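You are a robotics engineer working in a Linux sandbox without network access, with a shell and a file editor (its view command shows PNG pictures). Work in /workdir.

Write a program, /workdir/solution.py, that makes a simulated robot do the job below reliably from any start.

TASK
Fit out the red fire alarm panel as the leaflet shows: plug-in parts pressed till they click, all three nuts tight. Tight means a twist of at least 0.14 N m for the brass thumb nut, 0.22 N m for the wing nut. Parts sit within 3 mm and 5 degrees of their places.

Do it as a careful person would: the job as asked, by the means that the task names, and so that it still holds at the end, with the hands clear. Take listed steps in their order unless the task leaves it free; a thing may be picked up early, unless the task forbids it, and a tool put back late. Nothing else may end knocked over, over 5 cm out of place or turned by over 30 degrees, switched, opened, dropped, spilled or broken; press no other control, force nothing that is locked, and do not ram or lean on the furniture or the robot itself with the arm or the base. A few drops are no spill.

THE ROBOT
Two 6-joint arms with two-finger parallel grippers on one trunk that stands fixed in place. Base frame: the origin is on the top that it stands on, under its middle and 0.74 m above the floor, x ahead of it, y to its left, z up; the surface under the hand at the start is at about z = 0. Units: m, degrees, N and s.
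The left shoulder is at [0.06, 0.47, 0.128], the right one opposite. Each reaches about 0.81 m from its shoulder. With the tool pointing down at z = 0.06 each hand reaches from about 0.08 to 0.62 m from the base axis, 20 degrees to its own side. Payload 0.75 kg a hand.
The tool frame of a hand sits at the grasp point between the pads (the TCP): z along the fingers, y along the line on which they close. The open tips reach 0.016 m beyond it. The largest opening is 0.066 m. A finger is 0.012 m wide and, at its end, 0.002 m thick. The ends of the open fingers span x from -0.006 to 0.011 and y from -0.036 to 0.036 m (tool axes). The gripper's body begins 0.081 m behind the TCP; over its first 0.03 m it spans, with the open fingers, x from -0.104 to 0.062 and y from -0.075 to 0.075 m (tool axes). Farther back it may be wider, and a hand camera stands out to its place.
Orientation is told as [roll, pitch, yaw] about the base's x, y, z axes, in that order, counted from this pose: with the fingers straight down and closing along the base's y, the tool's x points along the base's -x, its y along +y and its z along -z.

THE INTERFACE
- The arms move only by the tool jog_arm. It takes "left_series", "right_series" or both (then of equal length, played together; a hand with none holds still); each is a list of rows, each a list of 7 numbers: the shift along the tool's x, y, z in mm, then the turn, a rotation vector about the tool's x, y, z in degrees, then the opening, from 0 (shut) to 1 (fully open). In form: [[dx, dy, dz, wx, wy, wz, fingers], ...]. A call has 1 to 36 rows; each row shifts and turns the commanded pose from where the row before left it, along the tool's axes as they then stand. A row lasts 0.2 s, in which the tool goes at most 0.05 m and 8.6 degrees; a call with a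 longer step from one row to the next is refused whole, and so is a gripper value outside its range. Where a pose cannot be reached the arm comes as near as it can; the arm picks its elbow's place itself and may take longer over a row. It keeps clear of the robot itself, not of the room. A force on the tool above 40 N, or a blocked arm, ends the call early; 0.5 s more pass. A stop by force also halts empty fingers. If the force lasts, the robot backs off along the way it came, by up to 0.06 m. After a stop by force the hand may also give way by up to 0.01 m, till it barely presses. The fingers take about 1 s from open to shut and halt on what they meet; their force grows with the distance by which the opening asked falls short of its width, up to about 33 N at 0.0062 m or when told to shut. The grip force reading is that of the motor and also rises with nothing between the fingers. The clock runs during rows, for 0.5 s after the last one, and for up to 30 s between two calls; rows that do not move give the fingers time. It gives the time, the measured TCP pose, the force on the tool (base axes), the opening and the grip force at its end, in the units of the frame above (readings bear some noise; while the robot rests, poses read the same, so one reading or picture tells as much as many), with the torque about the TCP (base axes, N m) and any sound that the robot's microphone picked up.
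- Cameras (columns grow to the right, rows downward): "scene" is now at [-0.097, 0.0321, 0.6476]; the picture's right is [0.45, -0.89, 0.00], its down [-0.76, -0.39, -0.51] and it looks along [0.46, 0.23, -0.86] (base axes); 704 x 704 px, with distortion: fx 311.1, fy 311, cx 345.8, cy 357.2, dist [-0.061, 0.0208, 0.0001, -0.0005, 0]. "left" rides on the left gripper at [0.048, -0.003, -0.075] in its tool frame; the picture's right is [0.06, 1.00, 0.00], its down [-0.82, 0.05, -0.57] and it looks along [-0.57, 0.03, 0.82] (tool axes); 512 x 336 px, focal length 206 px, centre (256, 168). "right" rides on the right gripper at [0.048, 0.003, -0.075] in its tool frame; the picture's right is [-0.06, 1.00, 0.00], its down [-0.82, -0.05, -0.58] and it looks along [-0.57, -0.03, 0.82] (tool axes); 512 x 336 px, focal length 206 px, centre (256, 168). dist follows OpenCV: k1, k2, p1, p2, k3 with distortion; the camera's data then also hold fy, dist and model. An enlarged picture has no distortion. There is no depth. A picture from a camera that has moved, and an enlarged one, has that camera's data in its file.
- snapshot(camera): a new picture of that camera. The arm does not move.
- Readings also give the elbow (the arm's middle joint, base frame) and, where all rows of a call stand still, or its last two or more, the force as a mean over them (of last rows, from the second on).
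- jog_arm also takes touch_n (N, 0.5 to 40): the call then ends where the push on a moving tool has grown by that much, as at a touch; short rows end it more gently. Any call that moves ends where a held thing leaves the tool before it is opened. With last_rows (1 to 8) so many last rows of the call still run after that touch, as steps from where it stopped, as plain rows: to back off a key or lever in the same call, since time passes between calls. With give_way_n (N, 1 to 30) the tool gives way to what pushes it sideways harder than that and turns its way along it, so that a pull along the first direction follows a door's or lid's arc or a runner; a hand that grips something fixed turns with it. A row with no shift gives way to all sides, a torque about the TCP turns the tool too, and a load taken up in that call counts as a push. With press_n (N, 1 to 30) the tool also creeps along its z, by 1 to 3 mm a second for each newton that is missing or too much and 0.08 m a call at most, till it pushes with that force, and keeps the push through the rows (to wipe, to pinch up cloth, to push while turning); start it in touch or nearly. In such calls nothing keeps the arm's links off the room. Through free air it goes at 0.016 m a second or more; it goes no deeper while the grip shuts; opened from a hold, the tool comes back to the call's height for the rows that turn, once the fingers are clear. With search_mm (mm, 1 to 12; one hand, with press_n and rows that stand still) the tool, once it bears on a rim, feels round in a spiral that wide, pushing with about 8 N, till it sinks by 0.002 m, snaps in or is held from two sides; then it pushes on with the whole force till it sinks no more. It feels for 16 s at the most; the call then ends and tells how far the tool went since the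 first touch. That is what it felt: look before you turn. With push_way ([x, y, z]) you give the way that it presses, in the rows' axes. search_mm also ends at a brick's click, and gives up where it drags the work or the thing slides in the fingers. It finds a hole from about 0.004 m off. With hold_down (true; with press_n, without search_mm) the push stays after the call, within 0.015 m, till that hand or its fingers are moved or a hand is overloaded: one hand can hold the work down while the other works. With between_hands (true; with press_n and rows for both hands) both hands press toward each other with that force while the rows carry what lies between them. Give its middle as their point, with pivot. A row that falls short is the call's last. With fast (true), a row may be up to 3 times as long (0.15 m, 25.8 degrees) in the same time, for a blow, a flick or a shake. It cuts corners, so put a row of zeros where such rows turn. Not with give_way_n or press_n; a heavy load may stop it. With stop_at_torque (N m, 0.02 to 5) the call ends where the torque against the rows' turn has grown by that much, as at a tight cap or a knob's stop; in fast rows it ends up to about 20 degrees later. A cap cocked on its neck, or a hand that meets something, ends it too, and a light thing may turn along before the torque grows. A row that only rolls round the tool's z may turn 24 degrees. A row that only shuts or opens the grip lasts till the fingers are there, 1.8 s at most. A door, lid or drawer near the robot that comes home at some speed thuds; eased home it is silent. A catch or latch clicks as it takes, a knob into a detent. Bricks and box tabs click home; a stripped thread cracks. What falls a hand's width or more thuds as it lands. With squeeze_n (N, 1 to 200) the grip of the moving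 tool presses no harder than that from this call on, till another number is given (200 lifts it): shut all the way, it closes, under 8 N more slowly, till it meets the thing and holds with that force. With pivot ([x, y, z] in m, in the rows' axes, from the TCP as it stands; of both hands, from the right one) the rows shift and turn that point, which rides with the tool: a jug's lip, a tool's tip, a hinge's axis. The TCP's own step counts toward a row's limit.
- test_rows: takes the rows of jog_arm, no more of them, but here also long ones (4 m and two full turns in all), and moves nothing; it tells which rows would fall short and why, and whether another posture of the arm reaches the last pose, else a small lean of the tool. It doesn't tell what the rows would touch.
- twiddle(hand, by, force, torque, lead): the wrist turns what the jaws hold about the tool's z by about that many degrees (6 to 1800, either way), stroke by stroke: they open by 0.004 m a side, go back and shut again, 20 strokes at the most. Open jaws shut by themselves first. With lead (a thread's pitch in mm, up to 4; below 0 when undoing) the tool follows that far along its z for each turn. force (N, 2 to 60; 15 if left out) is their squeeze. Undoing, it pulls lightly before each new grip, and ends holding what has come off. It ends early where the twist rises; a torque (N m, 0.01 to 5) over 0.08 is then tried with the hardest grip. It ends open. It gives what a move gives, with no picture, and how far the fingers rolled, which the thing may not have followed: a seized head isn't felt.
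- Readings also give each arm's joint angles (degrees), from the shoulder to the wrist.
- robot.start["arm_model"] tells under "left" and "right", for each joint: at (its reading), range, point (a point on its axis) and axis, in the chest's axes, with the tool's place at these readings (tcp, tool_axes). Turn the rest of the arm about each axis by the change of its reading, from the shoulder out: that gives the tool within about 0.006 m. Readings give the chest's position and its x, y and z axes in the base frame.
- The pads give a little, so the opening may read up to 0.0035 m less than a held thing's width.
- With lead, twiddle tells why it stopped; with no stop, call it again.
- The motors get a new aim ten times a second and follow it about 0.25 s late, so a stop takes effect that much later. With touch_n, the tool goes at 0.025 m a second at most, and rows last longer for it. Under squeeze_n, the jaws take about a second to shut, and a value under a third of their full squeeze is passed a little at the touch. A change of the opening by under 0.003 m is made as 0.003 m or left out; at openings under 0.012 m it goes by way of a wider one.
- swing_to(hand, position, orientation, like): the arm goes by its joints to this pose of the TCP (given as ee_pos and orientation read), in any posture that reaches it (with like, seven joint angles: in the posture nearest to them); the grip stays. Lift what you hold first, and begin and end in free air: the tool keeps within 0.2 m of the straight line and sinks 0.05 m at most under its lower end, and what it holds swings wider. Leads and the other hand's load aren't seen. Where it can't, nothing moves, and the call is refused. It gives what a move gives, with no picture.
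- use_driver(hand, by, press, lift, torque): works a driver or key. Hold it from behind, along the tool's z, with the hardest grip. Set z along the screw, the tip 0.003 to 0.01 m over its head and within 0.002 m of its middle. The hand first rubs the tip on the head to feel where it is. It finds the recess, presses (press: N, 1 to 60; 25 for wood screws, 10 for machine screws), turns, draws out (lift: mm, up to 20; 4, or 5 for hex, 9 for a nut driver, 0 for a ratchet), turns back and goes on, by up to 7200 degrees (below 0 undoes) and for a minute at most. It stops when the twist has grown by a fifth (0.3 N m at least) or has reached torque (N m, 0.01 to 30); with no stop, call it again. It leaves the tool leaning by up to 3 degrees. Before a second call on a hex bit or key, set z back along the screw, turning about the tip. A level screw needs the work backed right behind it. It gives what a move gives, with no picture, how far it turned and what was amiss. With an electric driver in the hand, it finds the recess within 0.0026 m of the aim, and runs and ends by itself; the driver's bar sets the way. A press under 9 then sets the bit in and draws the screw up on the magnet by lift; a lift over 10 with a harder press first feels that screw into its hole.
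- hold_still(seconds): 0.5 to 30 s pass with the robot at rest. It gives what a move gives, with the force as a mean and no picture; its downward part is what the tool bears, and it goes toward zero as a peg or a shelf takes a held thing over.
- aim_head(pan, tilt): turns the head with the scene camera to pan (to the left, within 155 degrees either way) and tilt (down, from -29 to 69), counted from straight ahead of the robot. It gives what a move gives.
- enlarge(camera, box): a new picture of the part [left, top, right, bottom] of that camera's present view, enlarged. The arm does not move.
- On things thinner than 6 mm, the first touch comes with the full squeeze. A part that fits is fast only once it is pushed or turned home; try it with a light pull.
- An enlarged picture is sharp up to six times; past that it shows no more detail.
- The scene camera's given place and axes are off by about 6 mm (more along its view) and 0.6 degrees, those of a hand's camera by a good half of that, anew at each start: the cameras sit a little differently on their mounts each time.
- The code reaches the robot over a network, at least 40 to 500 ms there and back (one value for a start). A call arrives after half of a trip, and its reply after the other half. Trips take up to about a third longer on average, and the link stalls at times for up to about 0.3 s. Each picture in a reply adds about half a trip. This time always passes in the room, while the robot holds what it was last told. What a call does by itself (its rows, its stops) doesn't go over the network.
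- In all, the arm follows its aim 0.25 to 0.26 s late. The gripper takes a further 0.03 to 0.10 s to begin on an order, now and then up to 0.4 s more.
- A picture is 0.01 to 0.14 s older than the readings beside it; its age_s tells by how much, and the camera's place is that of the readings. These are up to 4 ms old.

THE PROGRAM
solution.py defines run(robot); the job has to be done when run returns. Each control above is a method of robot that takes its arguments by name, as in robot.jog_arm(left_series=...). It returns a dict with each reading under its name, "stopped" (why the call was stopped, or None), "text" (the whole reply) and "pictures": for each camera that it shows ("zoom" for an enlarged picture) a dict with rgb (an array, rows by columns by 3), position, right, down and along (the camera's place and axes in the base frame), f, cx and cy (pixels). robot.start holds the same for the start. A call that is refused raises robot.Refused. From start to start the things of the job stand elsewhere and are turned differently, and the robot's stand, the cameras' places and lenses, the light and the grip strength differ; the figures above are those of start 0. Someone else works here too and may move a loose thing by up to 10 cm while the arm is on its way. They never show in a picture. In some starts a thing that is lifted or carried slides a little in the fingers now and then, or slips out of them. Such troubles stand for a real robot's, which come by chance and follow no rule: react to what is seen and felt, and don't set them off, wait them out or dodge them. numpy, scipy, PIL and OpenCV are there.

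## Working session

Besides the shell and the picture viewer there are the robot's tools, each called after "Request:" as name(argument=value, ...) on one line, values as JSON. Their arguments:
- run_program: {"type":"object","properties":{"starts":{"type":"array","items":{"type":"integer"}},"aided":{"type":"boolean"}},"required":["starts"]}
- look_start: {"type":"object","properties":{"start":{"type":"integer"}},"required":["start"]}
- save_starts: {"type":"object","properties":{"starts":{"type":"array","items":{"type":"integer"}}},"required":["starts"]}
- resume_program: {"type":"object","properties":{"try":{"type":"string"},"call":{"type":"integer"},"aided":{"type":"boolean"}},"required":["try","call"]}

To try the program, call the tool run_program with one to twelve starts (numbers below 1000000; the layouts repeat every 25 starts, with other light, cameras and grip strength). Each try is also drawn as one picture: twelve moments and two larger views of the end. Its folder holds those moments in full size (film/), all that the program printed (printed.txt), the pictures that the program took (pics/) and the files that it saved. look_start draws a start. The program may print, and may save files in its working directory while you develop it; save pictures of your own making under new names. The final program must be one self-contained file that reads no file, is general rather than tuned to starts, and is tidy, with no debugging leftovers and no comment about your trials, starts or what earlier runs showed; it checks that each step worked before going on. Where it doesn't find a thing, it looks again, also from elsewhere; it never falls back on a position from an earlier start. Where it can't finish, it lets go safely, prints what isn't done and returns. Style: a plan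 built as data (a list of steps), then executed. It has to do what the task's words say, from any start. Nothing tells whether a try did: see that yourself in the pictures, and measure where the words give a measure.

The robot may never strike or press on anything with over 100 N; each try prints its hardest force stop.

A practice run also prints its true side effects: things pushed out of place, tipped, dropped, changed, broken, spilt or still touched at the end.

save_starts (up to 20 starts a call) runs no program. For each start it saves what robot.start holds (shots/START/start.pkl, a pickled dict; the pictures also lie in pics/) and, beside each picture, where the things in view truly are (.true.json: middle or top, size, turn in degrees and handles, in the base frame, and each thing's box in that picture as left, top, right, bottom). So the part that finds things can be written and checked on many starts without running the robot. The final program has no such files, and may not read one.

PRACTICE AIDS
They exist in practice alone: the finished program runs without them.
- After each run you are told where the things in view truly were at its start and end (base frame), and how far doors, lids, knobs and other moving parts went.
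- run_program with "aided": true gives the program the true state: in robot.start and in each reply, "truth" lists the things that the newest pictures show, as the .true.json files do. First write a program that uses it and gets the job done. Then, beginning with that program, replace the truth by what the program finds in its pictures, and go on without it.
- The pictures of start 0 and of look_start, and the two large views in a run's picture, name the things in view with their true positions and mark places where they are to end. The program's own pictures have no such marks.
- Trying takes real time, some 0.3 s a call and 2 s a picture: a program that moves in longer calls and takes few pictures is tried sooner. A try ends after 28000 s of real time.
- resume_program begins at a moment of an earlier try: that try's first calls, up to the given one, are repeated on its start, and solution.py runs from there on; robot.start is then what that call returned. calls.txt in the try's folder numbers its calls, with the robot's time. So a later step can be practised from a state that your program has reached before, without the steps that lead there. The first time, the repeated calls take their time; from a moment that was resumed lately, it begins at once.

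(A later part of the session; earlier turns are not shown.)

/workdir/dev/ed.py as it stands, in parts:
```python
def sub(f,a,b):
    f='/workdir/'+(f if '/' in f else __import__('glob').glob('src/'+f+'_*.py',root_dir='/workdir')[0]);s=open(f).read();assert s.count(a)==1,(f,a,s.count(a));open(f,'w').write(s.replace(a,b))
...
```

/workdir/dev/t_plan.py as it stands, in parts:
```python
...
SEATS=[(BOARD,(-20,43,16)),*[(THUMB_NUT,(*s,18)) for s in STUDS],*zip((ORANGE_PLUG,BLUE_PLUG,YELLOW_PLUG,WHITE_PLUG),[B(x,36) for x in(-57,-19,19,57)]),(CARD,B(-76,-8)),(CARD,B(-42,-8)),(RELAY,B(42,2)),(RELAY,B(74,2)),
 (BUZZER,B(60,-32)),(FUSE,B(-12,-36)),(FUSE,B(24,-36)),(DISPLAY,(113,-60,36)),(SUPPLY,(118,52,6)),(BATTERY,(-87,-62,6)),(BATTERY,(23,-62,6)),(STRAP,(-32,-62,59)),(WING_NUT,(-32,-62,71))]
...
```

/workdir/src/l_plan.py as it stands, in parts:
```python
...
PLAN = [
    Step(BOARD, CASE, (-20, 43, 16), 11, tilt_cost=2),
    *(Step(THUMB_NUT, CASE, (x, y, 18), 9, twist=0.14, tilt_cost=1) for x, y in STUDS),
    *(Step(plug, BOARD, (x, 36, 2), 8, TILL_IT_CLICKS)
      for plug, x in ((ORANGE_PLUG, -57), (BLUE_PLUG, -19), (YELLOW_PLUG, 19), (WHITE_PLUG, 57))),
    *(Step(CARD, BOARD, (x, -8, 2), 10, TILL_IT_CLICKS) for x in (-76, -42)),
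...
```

```bash
cd /workdir && cat src/k_job.py; cat src/l_plan.py
```

```text
# ---------------------------------------------------------------------------
# The job: skills for one part at a time, and what to do when one of them fails.
# ---------------------------------------------------------------------------

SCENERY = (CASE, NEIGHBOUR, LEAFLET, BOARD, MAT, REST)
SEARCH_ORDER = (*SCENERY, STRAP, BATTERY, BATTERY, SUPPLY, DISPLAY, BLUE_PLUG, CARD, CARD, ORANGE_PLUG, YELLOW_PLUG, FUSE, FUSE,
                THUMB_NUT, THUMB_NUT, WHITE_PLUG, BUZZER, RELAY, RELAY, WING_NUT)
MOST_STROKES = 30
TIGHT_MARGIN = 0.13
FLIPS = (np.eye(4), turn(z=math.pi), turn(y=math.pi), turn(x=math.pi))


class Job:
    def __init__(self, robot):
        self.robot, self.head = robot, Head(robot)
        self.arms = [Arm(robot, side) for side in ("left", "right")]
        self.things = [Thing(kind) for kind in SEARCH_ORDER]
        self.case, self.board = self.of_kind(CASE)[0], self.of_kind(BOARD)[0]
        self.case.fitted, self.shunned = True, []

    def of_kind(self, kind):
        return [thing for thing in self.things if thing.kind is kind]

    def others(self, thing):
        return [other for other in self.things if other is not thing]

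    def held_by(self, arm):
        return next((thing for thing in self.things if thing.holder is arm), None)

    # Moving ------------------------------------------------------------------

    def travel(self, arm, goal, jaws=None):
        """Takes a hand to a pose; out of a tight place and into one it goes slowly and straight."""
        load, fixed = self.held_by(arm), obstacles(self.things)
        if np.isnan(joint_angles(arm.shoulder, goal)).any():
            raise Trouble(f"out of the {arm.side} arm's reach")
        own = carried_blocks(arm, jaws or arm.opening, load)
        if rise := headroom(arm, arm.tool, own, fixed):
            arm.slide(shift(z=rise) @ arm.tool, stride=0.015)
        arm.jaws, above = jaws or arm.jaws, shift(z=(rise := headroom(arm, goal, own, fixed))) @ goal
        arm.go(travel_path(arm, joint_angles(arm.shoulder, above), own, fixed))
        if rise:
            arm.settle(above, 1.2 * MM)
            arm.slide(goal, stride=0.015)

    def park(self, arm):
        goal = pose((0.24, math.copysign(0.5, arm.shoulder[1, 3]), 0.3), TOOL_DOWN)
        if not arm.is_at(goal, 0.02):
            self.travel(arm, goal)

    def use(self, arm):
        """Clears the other arm away."""
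        self.park(self.arms[1 - self.arms.index(arm)])
        return arm

    # Looking -----------------------------------------------------------------

    def survey(self, kinds=SEARCH_ORDER):
        """Checks from the head where the loose things are, and looks for those that are not there."""
        for arm in self.arms:
            self.park(arm)
        survey = Survey(self.head.survey(), self.things)
        loose = [t for t in self.things if t.kind in kinds and not t.holder and (t is self.case or not t.fitted)]
        for thing in placed(loose):
            if thing is not self.case:
                survey.confirm(thing)
        for anywhere in (False, True):
            for thing in loose:
                if thing.T is None:
                    survey.find(thing, survey.GOOD if anywhere or thing.kind in SCENERY else survey.SURE, anywhere)
        return survey

    def find_case(self):
        """Starts the calibration with the case as the head sees it."""
        views = self.survey(SCENERY[:3]).views
        if self.case.T is None:
            raise Trouble("the panel case is not in sight")
        calibration = Calibration([*self.arms, self.head], pose((*self.case.T[:2, 3], 0)) @ turn(z=heading(self.case.T)))
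        for view in sorted(views, key=lambda v: norm(v.pixels(self.case.middle) - v.centre)):
            if view.inside(view.pixels(apply(calibration.case, CASE.shape.points))).mean() > 0.3:
                calibration.sight_case(self.head, view, CASE.shape)
        return calibration

    def prepare(self):
        """Finds the case, calibrates the cameras and the arms on it, and then finds everything else."""
        for arm in self.arms:
            arm.swing(arm.joints)
        calibration = self.find_case()
        for arm in self.arms:
            self.calibrate(self.use(arm), calibration)
        self.case.T = calibration.case
        for thing in self.others(self.case):
            thing.T = None
        self.survey()

    def calibrate(self, arm, calibration):
        rng, tools = np.random.default_rng(0), []
        for yaw, pitch, roll, x, y, away in rng.uniform((-180, -35, -40, -50, -30, 220), (180, 45, 40, 50, 30, 400), (3000, 6)):
            R = turn(z=yaw * DEG) @ turn(y=pitch * DEG) @ turn(x=roll * DEG) @ pose(axes=TOOL_DOWN)
            target = apply(calibration.case, np.array([x, y, 20]) * MM)
            tools.append(pose(target) @ R @ pose(-arm.mount[:3, 3] - away * MM * np.array([-0.28, 0, 0.96])))
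        tools = np.array(tools)
        tools = tools[posture_cost(joint_angles(arm.shoulder, tools)) < 1]
        hands = blocks(tools, hand_boxes(0, 66))
        low, high = (hands[..., :3] - extents(hands)).min(1), (hands[..., :3] + extents(hands)).max(1)
        tools = tools[(low[:, 2] > 0.125) & (low[:, 0] > 0.08) & (high[:, 0] < 0.5)][:150]
        unseen = blocks(np.eye(4), spans([span(400, 0, 700, 2000, 0, 90)]))
        arm.jaws = FULL_OPENING
        for q in calibration.best_postures(arm, list(joint_angles(arm.shoulder, tools)), 7):
            arm.go(travel_path(arm, q, carried_blocks(arm, arm.jaws, None), np.vstack([obstacles(self.things), unseen])))
            calibration.sight_case(arm, arm.look(), CASE.shape)
        views, openings = [], []
        for jaws in (0.05, 0.03, 0.012):
            arm.grip(jaws)
            views.append(arm.look(apply(arm.tool, (0, 0, 5 * MM)), 0.026))
            openings.append(arm.opening)
        calibration.sight_fingers(arm, views, openings)
        arm.jaws = FULL_OPENING

    def sight(self, arm, thing, earlier=(), reach=8 * MM):
        """Fits a lying thing in a new picture from a hand and in earlier ones; gives the new picture."""
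        kind, others = thing.kind, bodies_near(self.others(thing), thing.middle)
        view = arm.look(thing.middle, norm(kind.size) / 2 + reach + 8 * MM)
        views, ground = [*earlier, view], ground_at(self.others(thing), thing.middle)
        tips = 3 * DEG if kind is BOARD or kind.size.max() < 0.07 else DEG
        stiffness, spreads = doubt((5 * MM, 5 * MM, 2 * MM), (tips, tips, 10 * DEG)), (7, 3.5, 1.8, 1.0)

        def best(poses, keep):
            starts = [T for _, T in search(view, kind.shape, poses, reach, others, 0.6 * MM, keep)]
            return max((refine(views, kind.shape, T, stiffness, others, spreads) for T in starts),
                       key=lambda f: f.score, default=Fit(thing.T))

        def laid_flat(T):
            middle = apply(T, kind.middle)
            height = apply(kind.resting(levelled(T), 0, 0, ground), kind.middle)[2]
            return kind.resting(levelled(T), *view.on_level(view.pixels(middle), height)[:2], ground)

        fit = refine(views, kind.shape, thing.T, stiffness, others, spreads)
        if fit.score < 0.6 or not earlier:
            turns = (0,) if kind.turns > 2 and lean(thing.T) < 0.5 else (0, -6, 6)
            poses = [nudged(thing.T, np.r_[0, 0, 0, 0, 0, a * DEG], thing.middle) for a in turns]
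            fit = max(fit, best(poses, 2), key=lambda f: f.score - 0.03 * (f is not fit))
        if fit.score < 0.55 and kind.size.max() < 0.07 and not thing.examined:
            poses = [kind.resting(turn(z=a * DEG) @ rest, *thing.middle[:2], ground) for rest in kind.rests
                     for a in range(0, 180 if kind.marked else 360, 12)]
            anew = best(poses, 6)
            if anew.score > fit.score + 0.08:
                fit, thing.way_up_known = anew, not kind.marked
        flat = laid_flat(fit.T)
        if norm(difference(flat, fit.T) * (0, 0, 25, 1, 1, 0)) < 9 * DEG:
            flat = refine(views, kind.shape, flat, doubt((5 * MM, 5 * MM, 0.2 * MM), (0.2 * DEG, 0.2 * DEG, 10 * DEG)), others, spreads)
            fit = max(fit, flat, key=lambda f: f.score + 0.05 * (f is flat))
        if fit.score < 0.38:
            thing.doubt()
            raise Trouble(f"the {kind.name} is not where it was")
        thing.T = fit.T
        return view

    def examine(self, arm, thing, near):
        """Looks at a thing aslant, for its exact place, its way up and the places of its neighbours."""
        self.travel(arm, viewpoint(arm, thing, self.others(thing), near), FULL_OPENING)
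        wide, surroundings = arm.look(), thing.blocks[None] + np.r_[0, 0, 0, [0.04] * 3, [0] * 9]
        for other in placed(self.others(thing)):
            if not other.fitted and clearance(surroundings, other.blocks)[0] < 0:
                around = bodies_near(self.others(other), other.middle)
                stiffness = doubt((4 * MM, 4 * MM, 0.5 * MM), (0.5 * DEG, 0.5 * DEG, 2 * DEG))
                for _, T in search(wide, other.kind.shape, [other.T], 9 * MM, around, keep=1):
                    fit = refine([wide], other.kind.shape, T, stiffness, around, guess=other.T)
                    other.T = fit.T if fit.score > 0.45 and fit.count > 25 else other.T
        view = self.sight(arm, thing, reach=0.014)
        if not thing.way_up_known:
            middle, others = pose(thing.kind.middle), bodies_near(self.others(thing), thing.middle)
            ways = [thing.T @ middle @ flip @ inverse(middle) for flip in FLIPS]
            thing.T = max(ways, key=lambda T: mark_evidence(view, thing.kind.marked, T, others))
        thing.way_up_known, thing.examined = True, True

    def sight_held(self, arm, thing, view):
        """Fits the held thing, which may have slid in the fingers."""
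        kind, tool = thing.kind, arm.tool
        if not arm.holds(thing.width):
            raise Trouble(f"the {kind.name} is not in the fingers")
        stiffness = doubt((2 * MM, 0.6 * MM, 2 * MM), (2 * DEG, 4 * DEG, 1.5 * DEG), tool)
        fit = refine([view], kind.shape, tool @ thing.grasp, stiffness, spreads=(5, 2.5, 1.3, 0.9))
        if fit.score < 0.6:
            pads = pose((PAD_MIDDLE, 0, TIP - 2 * MM))
            poses = [tool @ pads @ turn(y=a * DEG) @ inverse(pads) @ shift(z=z * MM) @ thing.grasp
                     for a in (0, -8, 8, -18, 18) for z in (0, 4, 8)]
            fits = [refine([view], kind.shape, T, stiffness, spreads=(4, 2, 1.3, 0.9))
                    for _, T in search(view, kind.shape, poses, 5 * MM, grain=0.5 * MM, keep=4, level=False)]
            fit = max([fit, *fits], key=lambda f: f.score - 0.06 * (f is not fit))
        if fit.score > 0.3:
            thing.grasp = inverse(tool) @ fit.T
        return fit

    def sight_panel(self, views, base):
        """Fits the case or the board in close views, and moves all that is fitted along with it."""
        fitted = [t.body for t in self.things if t.fitted and t is not base and t is not self.case]
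        stiffness = doubt((1.5 * MM, 1.5 * MM, 0.5 * MM), (0.15 * DEG, 0.15 * DEG, 0.5 * DEG))
        fit = refine(views, base.kind.shape, base.T, stiffness, fitted, (5, 2.5, 1.3, 0.9))
        if fit.score > 0.35 and fit.count > 30:
            step = fit.T @ inverse(base.T)
            for thing in self.things:
                thing.T = step @ thing.T if thing.fitted else thing.T
        return fit

    def look_at_held(self, arm, thing, beyond=0.0):
        middle = apply(shift(z=-beyond / 2) @ arm.tool @ thing.grasp, thing.kind.middle)
        view = arm.look(middle, norm(thing.kind.size) / 2 + beyond / 2 + 0.01)
        self.sight_held(arm, thing, view)
        view.screens.append((thing.kind.shape, arm.tool @ thing.grasp))
        return view

    # Handling ----------------------------------------------------------------

    def pick(self, thing, route):
        """Takes a thing up, unless it turns out to lie otherwise than planned."""
        arm, planned = route.arm, thing.T

        def goal(rise=0.0):
            return shift(z=rise) @ thing.T @ inverse(route.grasp)

        self.travel(arm, goal(HOVER), opening_for(route.width) * MM)
        views = [self.sight(arm, thing)]
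        change = difference(thing.T @ pose(thing.kind.middle), planned @ pose(thing.kind.middle))
        if norm(change[:3]) > 6 * MM or norm(change[3:] * (1, 1, thing.kind.turns < 3 or lean(planned) > 0.5)) > 7 * DEG:
            return
        tips = apply(goal(), [(x * MM, 0, TIP) for x in (-1, 10)])[:, 2].min()
        above = min(apply(thing.T, thing.kind.corners)[:, 2].max() - tips + 3 * MM, HOVER - 5 * MM)
        arm.slide(goal(above + 3 * MM))
        self.sight(arm, thing, views)
        self.shunned.append((arm, goal()))
        self.close_on(arm, thing, goal(), above, route.width)
        miss = difference(inverse(arm.tool) @ thing.T, route.grasp) * (1, 0, 1, 0, 1, 0)
        thing.holder, thing.grasp, thing.width = arm, nudged(route.grasp, miss), route.width
        arm.slide(shift(z=HOVER) @ arm.tool, stride=0.015, learn=False)
        self.look_at_held(arm, thing)
        self.shunned.pop()

    def close_on(self, arm, thing, goal, above, width):
        """Lowers the open fingers round a thing and shuts them."""
        arm.lower(goal, above, 1.1 * MM, stride=7 * MM)
        if (np.abs(difference(goal, arm.tool)[:3] @ goal[:3, :3]) > np.array([3, 3.5, 2.5]) * MM).any():
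            raise Trouble(f"the fingers did not get round the {thing.kind.name}")
        arm.grip(0)
        if not arm.holds(width):
            arm.grip(opening_for(width) * MM)
            thing.examined = False
            raise Trouble(f"the fingers missed the {thing.kind.name}")

    def let_go(self, arm, thing, T):
        arm.relax()
        arm.grip(opening_for(thing.width) * MM)
        thing.T, thing.holder = T, None
        arm.slide(shift(z=HOVER) @ arm.tool, stride=0.015, learn=False)

    def set_down(self, thing, station):
        arm = thing.holder
        self.travel(arm, shift(z=0.03) @ station @ inverse(thing.grasp))
        self.look_at_held(arm, thing)
        goal = station @ inverse(thing.grasp)
        arm.slide(shift(z=8 * MM) @ goal)
        arm.lower(shift(z=-1.8 * MM) @ goal, 5 * MM, 2 * MM, stride=3.5 * MM)
        self.let_go(arm, thing, shift(*(arm.tool @ thing.grasp)[:2, 3] - station[:2, 3]) @ station)

    def seat(self, step):
        return self.of_kind(step.base)[0].T @ shift(*np.multiply(step.place, MM))

    def enter(self, thing, step, turned):
        """Guides a held part into the mouth of its seat, and lowers it till it meets something."""
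        arm, base, mouth = thing.holder, self.of_kind(step.base)[0], step.depth * MM

        def goal(height):
            return shift(z=height) @ self.seat(step) @ turned @ inverse(thing.grasp)

        def bottom():
            return (arm.tool @ thing.grasp)[:3, 3]

        self.travel(arm, goal(mouth + 0.022))
        views = [self.look_at_held(arm, thing, 0.03)]
        self.sight_panel(views, base)
        arm.slide(goal(mouth + 7 * MM))
        for _ in range(3):
            views[1:] = [self.look_at_held(arm, thing, 0.015)]
            self.sight_panel(views, base)
            if arm.is_at(goal(self.height(thing, step)), 1.8 * MM, bottom()):
                break
            arm.settle(goal(mouth + 7 * MM), MM, bottom(), tries=2)
        arm.lower(goal(mouth - 2 * MM), 3.5 * MM, 0.45 * MM, bottom)
        for _ in range(8):
            if arm.press(2, 2.5 * MM) < 0.6 * MM or self.height(thing, step) < -0.5 * MM:
                break
        if self.height(thing, step) > mouth - 2 * MM:
            raise Trouble(f"the {thing.kind.name} did not enter its seat")

    def height(self, thing, step):
        """How far the held part still is over its seat."""
        return (thing.holder.tool @ thing.grasp)[2, 3] - self.seat(step)[2, 3]

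    def insert(self, thing, step, turned):
        arm = thing.holder
        arm.sounds.clear()
        self.enter(thing, step, turned)
        for force in step.forces:
            if not arm.heard_click():
                arm.press(force, MM)
        if not arm.heard_click():
            self.look_at_held(arm, thing)
            tipped = lean(arm.tool @ thing.grasp) > (5 if step.twist else 2.5) * DEG
            if tipped or not step.twist and self.height(thing, step) > 1.8 * MM:
                raise Trouble(f"the {thing.kind.name} did not go home")
        self.let_go(arm, thing, shift(z=self.height(thing, step) * bool(step.twist)) @ self.seat(step) @ turned)
        thing.fitted = True

    def sight_nut(self, arm, nut, step):
        """Fits a nut on its stud, for its height and the way it points."""
        others, seat = bodies_near(self.others(nut), nut.middle), self.seat(step)
        view = arm.look(nut.middle, 0.035)
        stiffness = doubt((0.6 * MM, 0.6 * MM, 2 * MM), (0.5 * DEG, 0.5 * DEG, 8 * DEG))
        upright = pose((*seat[:2, 3], nut.T[2, 3])) @ turn(z=heading(nut.T))
        fit = refine([view], nut.kind.shape, upright, stiffness, others, (7, 3.5, 1.8, 1))
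        if fit.score < 0.5:
            poses = [upright @ turn(z=a * DEG) for a in range(0, 360 // nut.kind.turns, 15)]
            fit = max([fit, *(refine([view], nut.kind.shape, T, stiffness, others, (7, 3.5, 1.8, 1))
                              for _, T in search(view, nut.kind.shape, poses, 4 * MM, others))], key=lambda f: f.score)
        if fit.score < 0.35:
            nut.fitted, nut.examined = False, False
            raise Trouble(f"the {nut.kind.name} is not on its stud")
        nut.T = pose(fit.T[:3, 3]) @ turn(z=heading(fit.T))

    def tighten(self, nut, step):
        """Runs a nut down its stud by rolls of the wrist, till the twist is well over what is asked."""
        wrench = Wrench(self.arms, self.others(nut), nut)
        arm, jaws = self.use(wrench.arm), opening_for(wrench.width) * MM
        self.travel(arm, shift(z=0.025) @ wrench.start(), jaws)
        for _ in range(MOST_STROKES):
            self.sight_nut(arm, nut, step)
            goal = wrench.start()
            arm.roll(joint_angles(arm.shoulder, goal)[5] - arm.joints[5])
            if arm.tool[2, 3] - goal[2, 3] < 0.01:
                arm.settle(goal, 0.9 * MM, tries=3)
            self.close_on(arm, nut, goal, 0.012, wrench.width)
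            arm.press(2)
            first, near_seat = arm.joints[5], nut.T[2, 3] - self.seat(step)[2, 3] < 1.6 * MM
            tight = self.wind(arm, wrench.last, 5 * DEG if near_seat else 15 * DEG, step.twist)
            turned = arm.joints[5] - first
            nut.T = nut.T @ turn(z=-turned) @ shift(z=-0.9 * MM * turned / 2 / math.pi)
            arm.relax()
            arm.grip(jaws)
            if tight:
                nut.tight = True
                arm.slide(shift(z=HOVER) @ arm.tool, stride=0.015, learn=False)
                return arm.swing(arm.joints)
        raise Trouble(f"the {nut.kind.name} does not get tight")

    def wind(self, arm, last, stride, twist):
        """Rolls on to the last joint's angle; tells whether the nut got tight on the way."""
        while last - arm.joints[5] > 4 * DEG:
            if not arm.roll(min(last - arm.joints[5], MOST_ROWS * stride), stride, stop_at_torque=0.12):
                twists = []
                while len(twists) < 6 or (len(twists) < 30 and np.mean(twists[-3:]) > 0.15 and arm.joints[5] < last + 4 * DEG):
                    arm.roll(1.5 * DEG)
                    twists.append(arm.twist)
                    if len(twists) > 1 and np.mean(twists[-2:]) > TIGHT_MARGIN + 1.2 * twist:
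                        return True
        return False

    def recover(self):
        """Lifts the hands clear after a mishap, and takes note of what they no longer hold."""
        for arm in self.arms:
            thing = self.held_by(arm)
            if thing and not arm.holds(thing.width):
                thing.last_seen, thing.T, thing.holder = arm.tool[:3, 3], None, None
            if arm.tool[2, 3] < 0.15:
                arm.relax()
                arm.follow(arm.line(shift(z=0.03) @ arm.tool, stride=0.01), learn=False)
            if not arm.aim_known:
                arm.swing(arm.joints)

    # One step of the plan ----------------------------------------------------

    def route(self, step):
        """The best route for a part that will do for a step."""
        loose = [t for t in self.of_kind(step.kind) if not t.fitted and t.T is not None]
        loose = [t for t in loose if t.holder] or [t for t in loose if t.examined] or loose
        routes = [Route(self.arms, self.things, thing, self.seat(step), step.tilt_cost, self.shunned) for thing in loose]
        if not routes:
            raise Trouble(f"no {step.kind.name} is in sight")
        return min(routes, key=lambda route: route.cost)

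    def nut_on(self, step):
        on_stud = (t for t in self.of_kind(step.kind) if t.fitted and norm((t.T - self.seat(step))[:2, 3]) < 0.01)
        return next(on_stud, None) if step.twist else None

    def advance(self, step):
        """Does the next piece of a step; tells whether the step is then done."""
        if nut := self.nut_on(step):
            self.tighten(nut, step)
            return True
        if not placed(t for t in self.of_kind(step.kind) if not t.fitted) and not any(t.holder for t in self.things):
            self.survey()
        route = self.route(step)
        thing = route.thing
        if not thing.examined:
            arm = route.arm if np.isfinite(route.cost) else min(self.arms, key=lambda a: norm(a.shoulder[:3, 3] - thing.middle))
            near = joint_angles(arm.shoulder, thing.T @ inverse(route.grasp)) if np.isfinite(route.cost) else arm.joints
            self.examine(self.use(arm), thing, near)
        elif not np.isfinite(route.cost):
            raise Trouble(f"no way to handle the {thing.kind.name}")
        elif not thing.holder:
            self.use(route.arm)
            self.pick(thing, route)
        elif route.station is not None:
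            self.set_down(thing, route.next_pose())
        else:
            self.insert(thing, step, inverse(self.seat(step)) @ route.next_pose())
        return thing.fitted and not step.twist


# ---------------------------------------------------------------------------
# The plan, as the leaflet shows it. Places are millimetres in the frame of the case or the board.
# ---------------------------------------------------------------------------

Step = collections.namedtuple("Step", "kind base place depth forces twist tilt_cost", defaults=((), 0, 5))
TILL_IT_CLICKS = (10, 16, 22, 28, 33)

PLAN = [
    Step(BOARD, CASE, (-20, 43, 16), 11, tilt_cost=2),
    *(Step(THUMB_NUT, CASE, (x, y, 18), 9, twist=0.14, tilt_cost=1) for x, y in STUDS),
    *(Step(plug, BOARD, (x, 36, 2), 8, TILL_IT_CLICKS)
      for plug, x in ((ORANGE_PLUG, -57), (BLUE_PLUG, -19), (YELLOW_PLUG, 19), (WHITE_PLUG, 57))),
    *(Step(CARD, BOARD, (x, -8, 2), 10, TILL_IT_CLICKS) for x in (-76, -42)),
    *(Step(RELAY, BOARD, (x, 2, 2), 6, TILL_IT_CLICKS) for x in (42, 74)),
    Step(BUZZER, BOARD, (60, -32, 2), 5.2, TILL_IT_CLICKS),
    *(Step(FUSE, BOARD, (x, -36, 2), 7, TILL_IT_CLICKS) for x in (-12, 24)),
    Step(DISPLAY, CASE, (113, -60, 36), 6, TILL_IT_CLICKS),
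    Step(SUPPLY, CASE, (118, 52, 6), 10, TILL_IT_CLICKS),
    *(Step(BATTERY, CASE, (x, -62, 6), 10, tilt_cost=1) for x in (-87, 23)),
    Step(STRAP, CASE, (*TALL_STUD, 59), 16, tilt_cost=1),
    Step(WING_NUT, CASE, (*TALL_STUD, 71), 13, twist=0.22, tilt_cost=0),
]
```

```bash
cd /workdir && cat dev/trace.py dev/e12.py dev/t_plan.py dev/ed.py dev/show.py dev/tags.py dev/replay.py dev/lib.py
```

```text
import pickle,time,traceback,resource
np.set_printoptions(precision=1,suppress=True,linewidth=220)
U=np.r_[[1000]*3,[1/DEG]*3];LOG=[];TR=open('trace.txt','w');CALLS=[0];JOB=[None]
def tr(*a): print(*a,file=TR,flush=True)
def save(): pickle.dump(LOG,open('log.pkl','wb'));pickle.dump(JL,open('joints.pkl','wb'))
def state(): return [(t.kind.name,t.T,t.holder.side if t.holder else None,t.grasp,t.fitted) for t in JOB[0].things] if JOB[0] else []
def wrap(owner,name,after=None,before=None):
    f=getattr(owner,name)
    def g(*a,**k):
        b=before(*a,**k) if before else None
        r=f(*a,**k)
        if after: after(r,b,*a,**k)
        return r
    setattr(owner,name,g)
def keep(view,b,arm,*a,**k):
    side=getattr(arm,'side','scene');view.no=len(LOG)
    LOG.append(dict(rgb=cv2.imencode('.jpg',view.rgb,[1,95])[1],f=view.f,cx=view.centre[0]+.5,cy=view.centre[1]+.5,T=view.T,reading=view.reading,side=side,
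        tool=arm.tool if side!='scene' else None,opening=getattr(arm,'opening',None),before=state()))
wrap(Arm,'look',keep);wrap(Head,'look',keep)
def note(tag):
    LOG[-1]['tag']=tag;LOG[-1]['after']=state();return f'#{len(LOG)-1}'
def t_follow(r,b,A,path,push=None,**k):
    e=difference(A.tool,tool_pose(A.shoulder,path[-1]))*U
    tr(f"   {A.reply['clock']:.0f}s {A.side[0]} n={len(path)} d={difference(A.tool,b)[:3]*1000} err={e} F={A.force}",f'push={-push[-1][2]:.0f}' if push is not None else '',A.reply['stopped'] or '',[v for k,v in A.reply.items() if 'sound' in k or 'hear' in k] or '') if not k.get('quiet') and not (push is not None and len(path)==2 and abs(path[1][5]-path[0][5])>DEG) else 0
wrap(Arm,'follow',t_follow,lambda A,*a,**k:A.tool)
wrap(Arm,'grip',lambda r,b,A,j,**k:tr(f'   grip {j*1000:.0f} -> {A.opening*1000:.1f} {A.reply[A.side+"_gripper_force"]} moved {difference(A.tool,b)*U}',A.reply['stopped'] or ''),lambda A,*a,**k:A.tool)
FITS=[];_refine=refine
def refine(*a,**k): FITS.append(_refine(*a,**k));return FITS[-1]
def mid(t,T): return T@pose(t.kind.middle)
wrap(Job,'sight',lambda r,b,J,A,t,*a,**k:tr('  sight',note('sight '+t.kind.name),[round(f.score,2) for f in FITS],difference(mid(t,t.T),mid(t,b))*U,'at',t.middle*1000,'low',round(apply(t.T,t.kind.corners)[:,2].min()*1000,1)),lambda J,A,t,*a,**k:(FITS.clear(),t.T)[1])
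wrap(Job,'sight_held',lambda r,b,J,A,t,v:tr('  held',note('held '+t.kind.name),[round(f.score,2) for f in FITS],r.count,difference(t.grasp,b)*U,f'o={A.opening*1000:.1f}'),lambda J,A,t,v:(FITS.clear(),t.grasp)[1])
wrap(Job,'sight_panel',lambda r,b,J,v,base:tr('  panel',note('panel'),round(r.score,2),r.count,difference(r.T,b)*U),lambda J,v,base:base.T)
wrap(Job,'examine',lambda r,b,J,A,t,n:note('examined'))
_me=mark_evidence
def mark_evidence(*a): r=_me(*a);tr('   marks',round(r,3));return r
def t_route(r,b,J,step): tr(f' route {step.kind.name} {"".join(J.arms[a].side[0] for a,g in r.states)} cost {r.cost:.1f} w={r.width} cpu {time.process_time():.0f}')
wrap(Job,'route',t_route)
for n in('pick','set_down','insert','examine','park','survey','tighten','recover'):
    if hasattr(Job,n): wrap(Job,n,None,lambda J,*a,n=n,**k:tr(' *',n) if n!='park' else None)
wrap(Job,'survey',lambda r,b,J,*a,**k:tr(' survey',note('survey'),'missing',[t.kind.name for t in J.things if t.T is None][:6]))
wrap(Job,'__init__',lambda r,b,J,robot:JOB.__setitem__(0,J))
wrap(Calibration,'sight_case',lambda r,b,C,e,*a:tr('  cal',getattr(e,'side','head'),round(r.score,2),r.count))
wrap(Calibration,'sight_fingers',lambda r,b,C,A,*a:tr('  fingers',round(r.score,2),A.errors/np.r_[[MM]*3,[DEG]*8,[MM]*3,[DEG]*3]))
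JL=[]
def t_send(r,b,A,rows,**k):
    if not r: tr('   !!',A.reply['stopped'],[(x,v) for x,v in A.reply.items() if 'reach' in x],A.tool[:3,3]*1000,A.joints/DEG)
wrap(Arm,'send',t_send)
wrap(Arm,'follow',lambda r,b,A,path,push=None,**k:JL.append((A.side,A.reply['clock'],b[0],b[1],A.reading,joint_angles(A.given_shoulder,A.aim),path[-1]-A.zeros,A.bias.copy(),A.aim_known and r,push is not None,k,A.reply[A.side+'_joint angles'],getattr(JOB[0].held_by(A),'kind',CASE).name)),lambda A,*a,**k:(A.reading,joint_angles(A.given_shoulder,A.aim)))
wrap(Arm,'roll',lambda r,b,A,a,*x,**k:tr(f'   roll {a/DEG:.1f} q6={A.joints[5]/DEG:.1f} tw={A.twist:.2f} lag={(joint_angles(A.given_shoulder,A.aim)[5]-A.reading[5])/DEG:.1f} o={A.opening*1000:.1f} d={difference(A.tool,b)[:3]*1000}',[v for k,v in A.reply.items() if 'sound' in k] or ''),lambda A,*a,**k:A.tool)
wrap(Job,'sight_nut',lambda r,b,J,A,t,s:tr('  nut',note('nut'),[round(f.score,2) for f in FITS],(t.T-J.seat(s))[:3,3]*1000,round(difference(t.T,b)[5]/DEG,1)),lambda J,A,t,s:(FITS.clear(),t.T)[1])
wrap(Job,'enter',lambda r,b,J,t,s,u:tr('  entered h',round(J.height(t,s)*1000,1),'tilt',round(float(tilts(t.holder.tool))/DEG)))
wrap(Job,'let_go',None,lambda J,A,t,T:tr('  let go',difference(A.tool@t.grasp,T)*U))
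def finish(): save();print(f'cpu {time.process_time():.0f} s, {resource.getrusage(0).ru_maxrss//1024} MB')
def run(robot):
    J=Job(robot)
    try:
        J.prepare()
        for i in STEPS:
            step=PLAN[i];tr('STEP',i,step.kind.name);bad=0
            for _ in range(25):
                try:
                    if J.advance(step): break
                except Trouble as t:
                    tr('TROUBLE',t);print(i,t);bad+=1;J.recover()
                    if bad>3 and not any(t.holder for t in J.things): break
            save()
            if any(t.holder for t in J.things): break
    except Exception: tr(traceback.format_exc());print(traceback.format_exc()[-300:])
    finish()
STEPS=[0,1,3,7,9,12,16,17,18,19]
exec(open('/workdir/dev/lib.py').read())
KINDS={k.name:k for k in globals().values() if isinstance(k,Kind)}
class A:
    def __init__(s,side,y): s.side=side;s.shoulder=shift(.06,y,.128);s.joints=joint_angles(s.shoulder,pose((.24,y*1.06,.3),TOOL_DOWN))
B=lambda x,y:(x-20,y+43,18)
SEATS=[(BOARD,(-20,43,16)),*[(THUMB_NUT,(*s,18)) for s in STUDS],*zip((ORANGE_PLUG,BLUE_PLUG,YELLOW_PLUG,WHITE_PLUG),[B(x,36) for x in(-57,-19,19,57)]),(CARD,B(-76,-8)),(CARD,B(-42,-8)),(RELAY,B(42,2)),(RELAY,B(74,2)),
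 (BUZZER,B(60,-32)),(FUSE,B(-12,-36)),(FUSE,B(24,-36)),(DISPLAY,(113,-60,36)),(SUPPLY,(118,52,6)),(BATTERY,(-87,-62,6)),(BATTERY,(23,-62,6)),(STRAP,(-32,-62,59)),(WING_NUT,(-32,-62,71))]
arms=[A('L',.47),A('R',-.47)]
for k in sys.argv[1:]:
    things=[]
    for n,T in pickle.load(open(f'/workdir/tmp/found{k}.pkl','rb')): t=Thing(KINDS[n]);t.T=T;things.append(t)
    case=things[0].T;t0=time.time();s=f'{k} ({case[0,3]:.2f},{case[1,3]:.2f}): '
    for kind,p in SEATS:
        seat=case@shift(*np.array(p)*MM);c=[t for t in things if t.kind is kind and not t.fitted and t.T is not None]
        if not c: s+=f'{kind.name[:4]} none; ';continue
        rs=[Route(arms,things,t,seat,5) for t in c];r=min(rs,key=lambda r:r.cost)
        if np.isfinite(r.cost): s+=f'{kind.name[:4]} {"".join(arms[a].side for a,g in r.states)}{tilts(r.tools[r.states[-1][1]])/DEG:.0f}:{r.cost:.0f} '
        else: s+=f'{kind.name[:4]} !!!({r.first_costs.min():.0f},{r.seat_costs.min():.0f},{r.thing.middle.round(2)}) '
        r.thing.T=seat;r.thing.fitted=True
    print(s,f'{time.time()-t0:.0f}s')
def sub(f,a,b):
    f='/workdir/'+(f if '/' in f else __import__('glob').glob('src/'+f+'_*.py',root_dir='/workdir')[0]);s=open(f).read();assert s.count(a)==1,(f,a,s.count(a));open(f,'w').write(s.replace(a,b))
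def between(f,a,b,new):
    """replaces from a up to (not including) b"""
    f='/workdir/'+(f if '/' in f else __import__('glob').glob('src/'+f+'_*.py',root_dir='/workdir')[0]);s=open(f).read();assert s.count(a)==1,(f,a,s.count(a));i=s.index(a);j=s.index(b,i+1) if b else len(s);open(f,'w').write(s[:i]+new+s[j:])
"""show.py RUN idx [idx..] [RUN idx..]; idx suffix: b=before state, n=no overlay; -> tmp/a.jpg"""
exec(open('/workdir/dev/lib.py').read())
KINDS={k.name:k for k in list(globals().values()) if isinstance(k,Kind)}
def bodies(p,key):
    out=[]
    for n,T,h,g,f in p.get(key,p['before']):
        if h==p['side'] and h: out.append((KINDS[n].shape,p['tool']@g))
        elif T is not None and not h and n not in('leaflet',): out.append((KINDS[n].shape,T))
    return out
def picture(p,mode=''):
    v=view_of(p);B=[] if 'n' in mode else [b for b in bodies(p,'before' if 'b' in mode else 'after') if v.inside(v.pixels(apply(b[1],b[0].points))).any()]
    im=draw(v,B,1);return cv2.resize(im,(512,336)) if im.shape[0]!=336 and 's' not in mode else im
if __name__=='__main__':
    ims=[]
    for a in sys.argv[1:]:
        if 'start' in a: L=load(a);continue
        i=int(a.rstrip('bns'));im=picture(L[i],a);cv2.putText(im,a+' '+L[i].get('tag',''),(4,14),0,.5,(255,255,0));ims.append(im)
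    n=2 if len(ims)<5 else 3;ims+=[0*ims[0]]*(-len(ims)%n)
    cv2.imwrite('/workdir/tmp/a.jpg',np.vstack([np.hstack(ims[i:i+n]) for i in range(0,len(ims),n)])[...,::-1],[1,90])
exec(open('/workdir/dev/lib.py').read())
L=load(sys.argv[1]);print(' '.join(f"{i}:{p.get('tag','')[:14].replace(' ','_')}" for i,p in enumerate(L) if i>38 and any(w in p.get('tag','') for w in sys.argv[2:] or [''])))
exec(open('/workdir/dev/show.py').read().split("if __name__")[0])
FITS=[];_refine=refine
def refine(*a,**k): FITS.append(_refine(*a,**k));return FITS[-1]
U=np.r_[[1000]*3,[1/DEG]*3]
class FakeArm:
    def __init__(s,p): s.p=p;s.side=p['side'];s.tool=p['tool'];s.opening=p['opening']
    def look(s,*a,**k): return view_of(s.p)
def job_at(p,key='before'):
    J=Job.__new__(Job);J.things=[];A=FakeArm(p)
    for n,T,h,g,f in p[key]:
        t=Thing(KINDS[n]);t.T,t.holder,t.grasp,t.fitted=T,(A if h else None),g,f;t.width=(p['opening'] or 0)/MM+1;J.things.append(t)
    J.case,J.board=J.of_kind(CASE)[0],J.of_kind(BOARD)[0];FITS.clear()
    return J,A
def central(J,p):
    v=view_of(p);return min([t for t in placed(J.things) if not t.fitted and t.kind not in(MAT,REST)],key=lambda t:norm(v.pixels(t.middle)-v.centre))
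def out(ims,n=2):
    ims=ims+[0*ims[0]]*(-len(ims)%n);cv2.imwrite('/workdir/tmp/a.jpg',np.vstack([np.hstack(ims[i:i+n]) for i in range(0,len(ims),n)])[...,::-1],[1,90])
import sys,glob,pickle,time,os
os.environ.setdefault('OMP_NUM_THREADS','1')
for _f in sorted(glob.glob('/workdir/src/*.py')): exec(compile(open(_f).read(),_f,'exec'))
sys.path.insert(0,'/workdir/dev')
from mont import mont
np.set_printoptions(precision=3,suppress=True,linewidth=200)
def load(run):
    L=pickle.load(open((glob.glob(f'/workdir/runs/{run}/log.pkl')+glob.glob(f'/workdir/runs/{run}*/log.pkl'))[0],'rb'))
    for p in L:
        if 'rgb' in p and np.ndim(p['rgb'])<3: p['rgb']=cv2.imdecode(p['rgb'],1)
    return L
def draw(view,bodies,s=1,g=.7,crop=None):
    im=(255*(view.rgb/255.)**g).astype('u1');im=cv2.resize(im,None,fx=s,fy=s,interpolation=cv2.INTER_CUBIC);allp=[]
    for i,(shape,T) in enumerate(bodies):
        o=Outline(view,shape,T,[b for j,b in enumerate(bodies) if j!=i],most=3000)
        if not len(o.points): continue
        o.measure(3);a=o.agreement(np.zeros(len(o.points)));allp.append(o.pixels)
        for p,k in zip((o.pixels+.5)*s-.5,a): cv2.circle(im,(int(round(p[0]*16)),int(round(p[1]*16))),12,(0,255,0) if k>.35 else (255,0,255),-1,cv2.LINE_AA,4)
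    if crop and allp:
        c=(allp[0].min(0)+allp[0].max(0))/2*s;im=cv2.getRectSubPix(im,(crop,crop) if np.isscalar(crop) else crop,(float(round(c[0]))+.5,float(round(c[1]))+.5))
    return im
def bundle(build,params,groups,free=None,spreads=(3,2,1.5,1,1,.8),spacing=2.,hold=2.,stiff=None):
    """groups: list of [views,T]; refines params (mm) and each T."""
    free=list(free or params);p0=dict(params)
    for spread in spreads:
        cache={}
        def get(key):
            if key not in cache:
                bd=(lambda p:build(p,key)) if key is not None else build
                shape=Shape(bd(params),spacing);D=[]
                for k in free:
                    for e in (1e-4,-1e-4):
                        s2=Shape(bd({**params,k:params[k]+e}),spacing)
                        if len(s2.points)==len(shape.points): D.append((s2.points-shape.points)/e);break
                    else: D.append(0*shape.points)
                cache[key]=shape,np.stack(D,-1)
            return cache[key]
        data=[]
        for g in groups:
            d=[]
            for v in g[0]:
                shape,D=get(getattr(v,'key',None));o=Outline(v,shape,g[1],getattr(v,'others',()),most=1500)
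                if len(o.points)<6: continue
                o.measure(int(2.5*spread+2));J=o.rates(g[1][:3,3])
                d.append((o,np.c_[J,np.einsum('ni,nik->nk',J[:,:3]@g[1][:3,:3],D[o.index])]))
            data.append(d)
        n=len(free);dp=np.zeros(n);steps=np.zeros((len(groups),6));K=doubt(.02,.1) if stiff is None else stiff
        for it in range(5):
            H=np.eye(n)/hold**2;b=-np.array([params[k]-p0[k] for k in free])/hold**2;keep=[]
            for d,st in zip(data,steps):
                A=np.zeros((6+n,6+n));c=np.zeros(6+n);A[:6,:6]=K
                for o,J in d:
                    off,w=o.match(J@np.r_[st,dp],spread);w=w/(.5+spread)**2;A+=(J.T*w)@J;c+=J.T@(w*off)
                Ai=np.linalg.inv(A[:6,:6]);H+=A[6:,6:]-A[6:,:6]@Ai@A[:6,6:];b+=c[6:]-A[6:,:6]@Ai@c[:6];keep.append((Ai,A[:6,6:],c[:6]))
            dp=np.linalg.solve(H,b);steps=np.array([Ai@(c-B@dp) for Ai,B,c in keep])
        for k,d in zip(free,dp): params[k]+=d
        for g,st in zip(groups,steps): g[1]=nudged(g[1],st)
    sd=np.sqrt(np.diag(np.linalg.inv(H)))
    print(' '.join(f'{k}={params[k]:.2f}'+(f'({s:.2f})' if s>.08 else '') for k,s in zip(free,sd)))
    return params
def plot(series,title='',size=(300,220),lines=False):
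    """series: list of (x,y); returns an RGB picture."""
    w,h=size;im=np.full((h,w,3),255,'u1');X=np.concatenate([s[0] for s in series]);Y=np.concatenate([s[1] for s in series])
    x0,x1,y0,y1=X.min(),X.max()+1e-9,Y.min(),Y.max()+1e-9
    f=lambda x,y:(int(40+(x-x0)/(x1-x0)*(w-48)),int(h-18-(y-y0)/(y1-y0)*(h-36)))
    if x0<0<x1: cv2.line(im,f(0,y0),f(0,y1),(200,200,200))
    if y0<0<y1: cv2.line(im,f(x0,0),f(x1,0),(200,200,200))
    for s,c in zip(series,[(200,0,0),(0,140,0),(0,0,220),(200,120,0),(150,0,150),(0,150,150)]*9):
        pts=[f(x,y) for x,y in zip(*s)]
        for p in pts: cv2.circle(im,p,2,c,-1)
        if lines: cv2.polylines(im,[np.array(pts)],False,c)
    for t,p in((f'{y1:.2f}',(0,22)),(f'{y0:.2f}',(0,h-18)),(f'{x0:.2f}',(36,h-3)),(f'{x1:.2f}',(w-45,h-3)),(title,(70,11))): cv2.putText(im,t,p,0,.38,(0,0,0))
    return im
def view_of(p):
    v=View(dict(rgb=p['rgb'],f=p['f'],cx=p['cx'],cy=p['cy']),p['T']);v.reading=p['reading']
    if p.get('tool') is not None: v.screens=[(finger_screen(round(p['opening']/MM)),p['tool'])]
    return v
def gam(im,g=.7): return (255*(im/255.)**g).astype('u1')
def ortho(views,z=0.,res=.001,x=(-.1,.75),y=(-.8,.9)):
    X,Y=np.meshgrid(np.arange(x[1],x[0],-res),np.arange(y[1],y[0],-res),indexing='ij');P=np.stack([X,Y,0*X+z],-1)
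    out=np.zeros((*X.shape,3),'u1');best=np.full(X.shape,-1.)
    for v in views:
        px=v.pixels(P);w=np.minimum(px,np.array([v.width,v.height])-1-px).min(-1);m=(w>best)&(w>0)&(v.depth(P)>.05)
        out[m]=v.sample(v.rgb,px)[m];best[m]=w[m]
    return out
```

```bash
cd /workdir; python3 - <<'E'
exec(open('dev/ed.py').read())
sub('dev/t_plan.py',"for kind,p in SEATS:","for (kind,p),st in zip(SEATS,PLAN):")
sub('dev/t_plan.py',"seat,5)","seat,st.tilt_cost)")
E
ls tmp/found*.pkl; timeout 500 python3 dev/t_plan.py 0 1 2 3 4 5
```

```text
tmp/found0.pkl
tmp/found1.pkl
tmp/found10.pkl
tmp/found11.pkl
tmp/found2.pkl
tmp/found3.pkl
tmp/found4.pkl
tmp/found5.pkl
tmp/found6.pkl
tmp/found7.pkl
tmp/found8.pkl
tmp/found9.pkl
0 (0.34,0.29): circ L0:1 thum L0:1 thum L30:2 oran RL0:7 blue LRL0:11 yell LRL0:12 whit LL0:8 card L0:1 card L15:2 rela LL0:9 rela LL0:10 buzz L0:2 fuse RLL0:11 fuse LLL0:12 disp RL0:6 powe L0:1 batt L15:2 batt L0:1 stra L15:2 wing !!!(inf,0,[ 0.6  -0.    0.01])  24s
1 (0.35,0.03): circ L30:3 thum RL0:5 thum R30:3 oran RLL0:12 blue LL0:9 yell LL15:9 whit RRR15:13 card RL0:4 card R30:4 rela RR15:11 rela RR15:12 buzz R0:2 fuse RLL0:12 fuse RLL0:12 disp R0:1 powe LR0:6 batt L0:1 batt L0:1 stra R15:4 wing R60:4  32s
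2 (0.34,0.19): circ L15:2 thum L0:1 thum R30:2 oran RRL0:12 blue RRL0:12 yell RRL0:11 whit LRL0:11 card L15:2 card L15:4 rela RL0:9 rela LRL0:11 buzz RL0:5 fuse RRL0:11 fuse LRL0:13 disp RL0:9 powe L15:2 batt L15:1 batt L0:1 stra L0:1 wing RL45:9  27s
3 (0.35,0.13): circ L15:1 thum L15:1 thum R15:2 oran RLL0:11 blue LL0:8 yell RL0:10 whit RL0:7 card RL0:4 card RL0:4 rela RL0:6 rela RRL0:10 buzz L0:2 fuse RL0:7 fuse RL0:7 disp R0:2 powe L15:5 batt L0:1 batt L0:1 stra L0:4 wing RL45:7  19s
4 (0.35,-0.02): circ L15:4 thum L0:1 thum R15:1 oran LL0:8 blue RLL15:13 yell RR15:11 whit RRR0:14 card R30:4 card R15:2 rela RR0:7 rela RR0:8 buzz R0:2 fuse RLL0:12 fuse RRR0:12 disp R15:2 powe LR0:5 batt L0:1 batt L15:1 stra L15:5 wing R45:5  26s
5 (0.35,-0.01): circ L30:4 thum RL0:7 thum RR45:7 oran RLL0:12 blue RLL15:13 yell RR15:9 whit RRR0:13 card R30:4 card R15:4 rela RRR0:11 rela RRR0:13 buzz R15:3 fuse RRL0:12 fuse RRR0:14 disp R15:2 powe LR0:5 batt L0:1 batt L15:1 stra R15:2 wing RR60:12  50s
```

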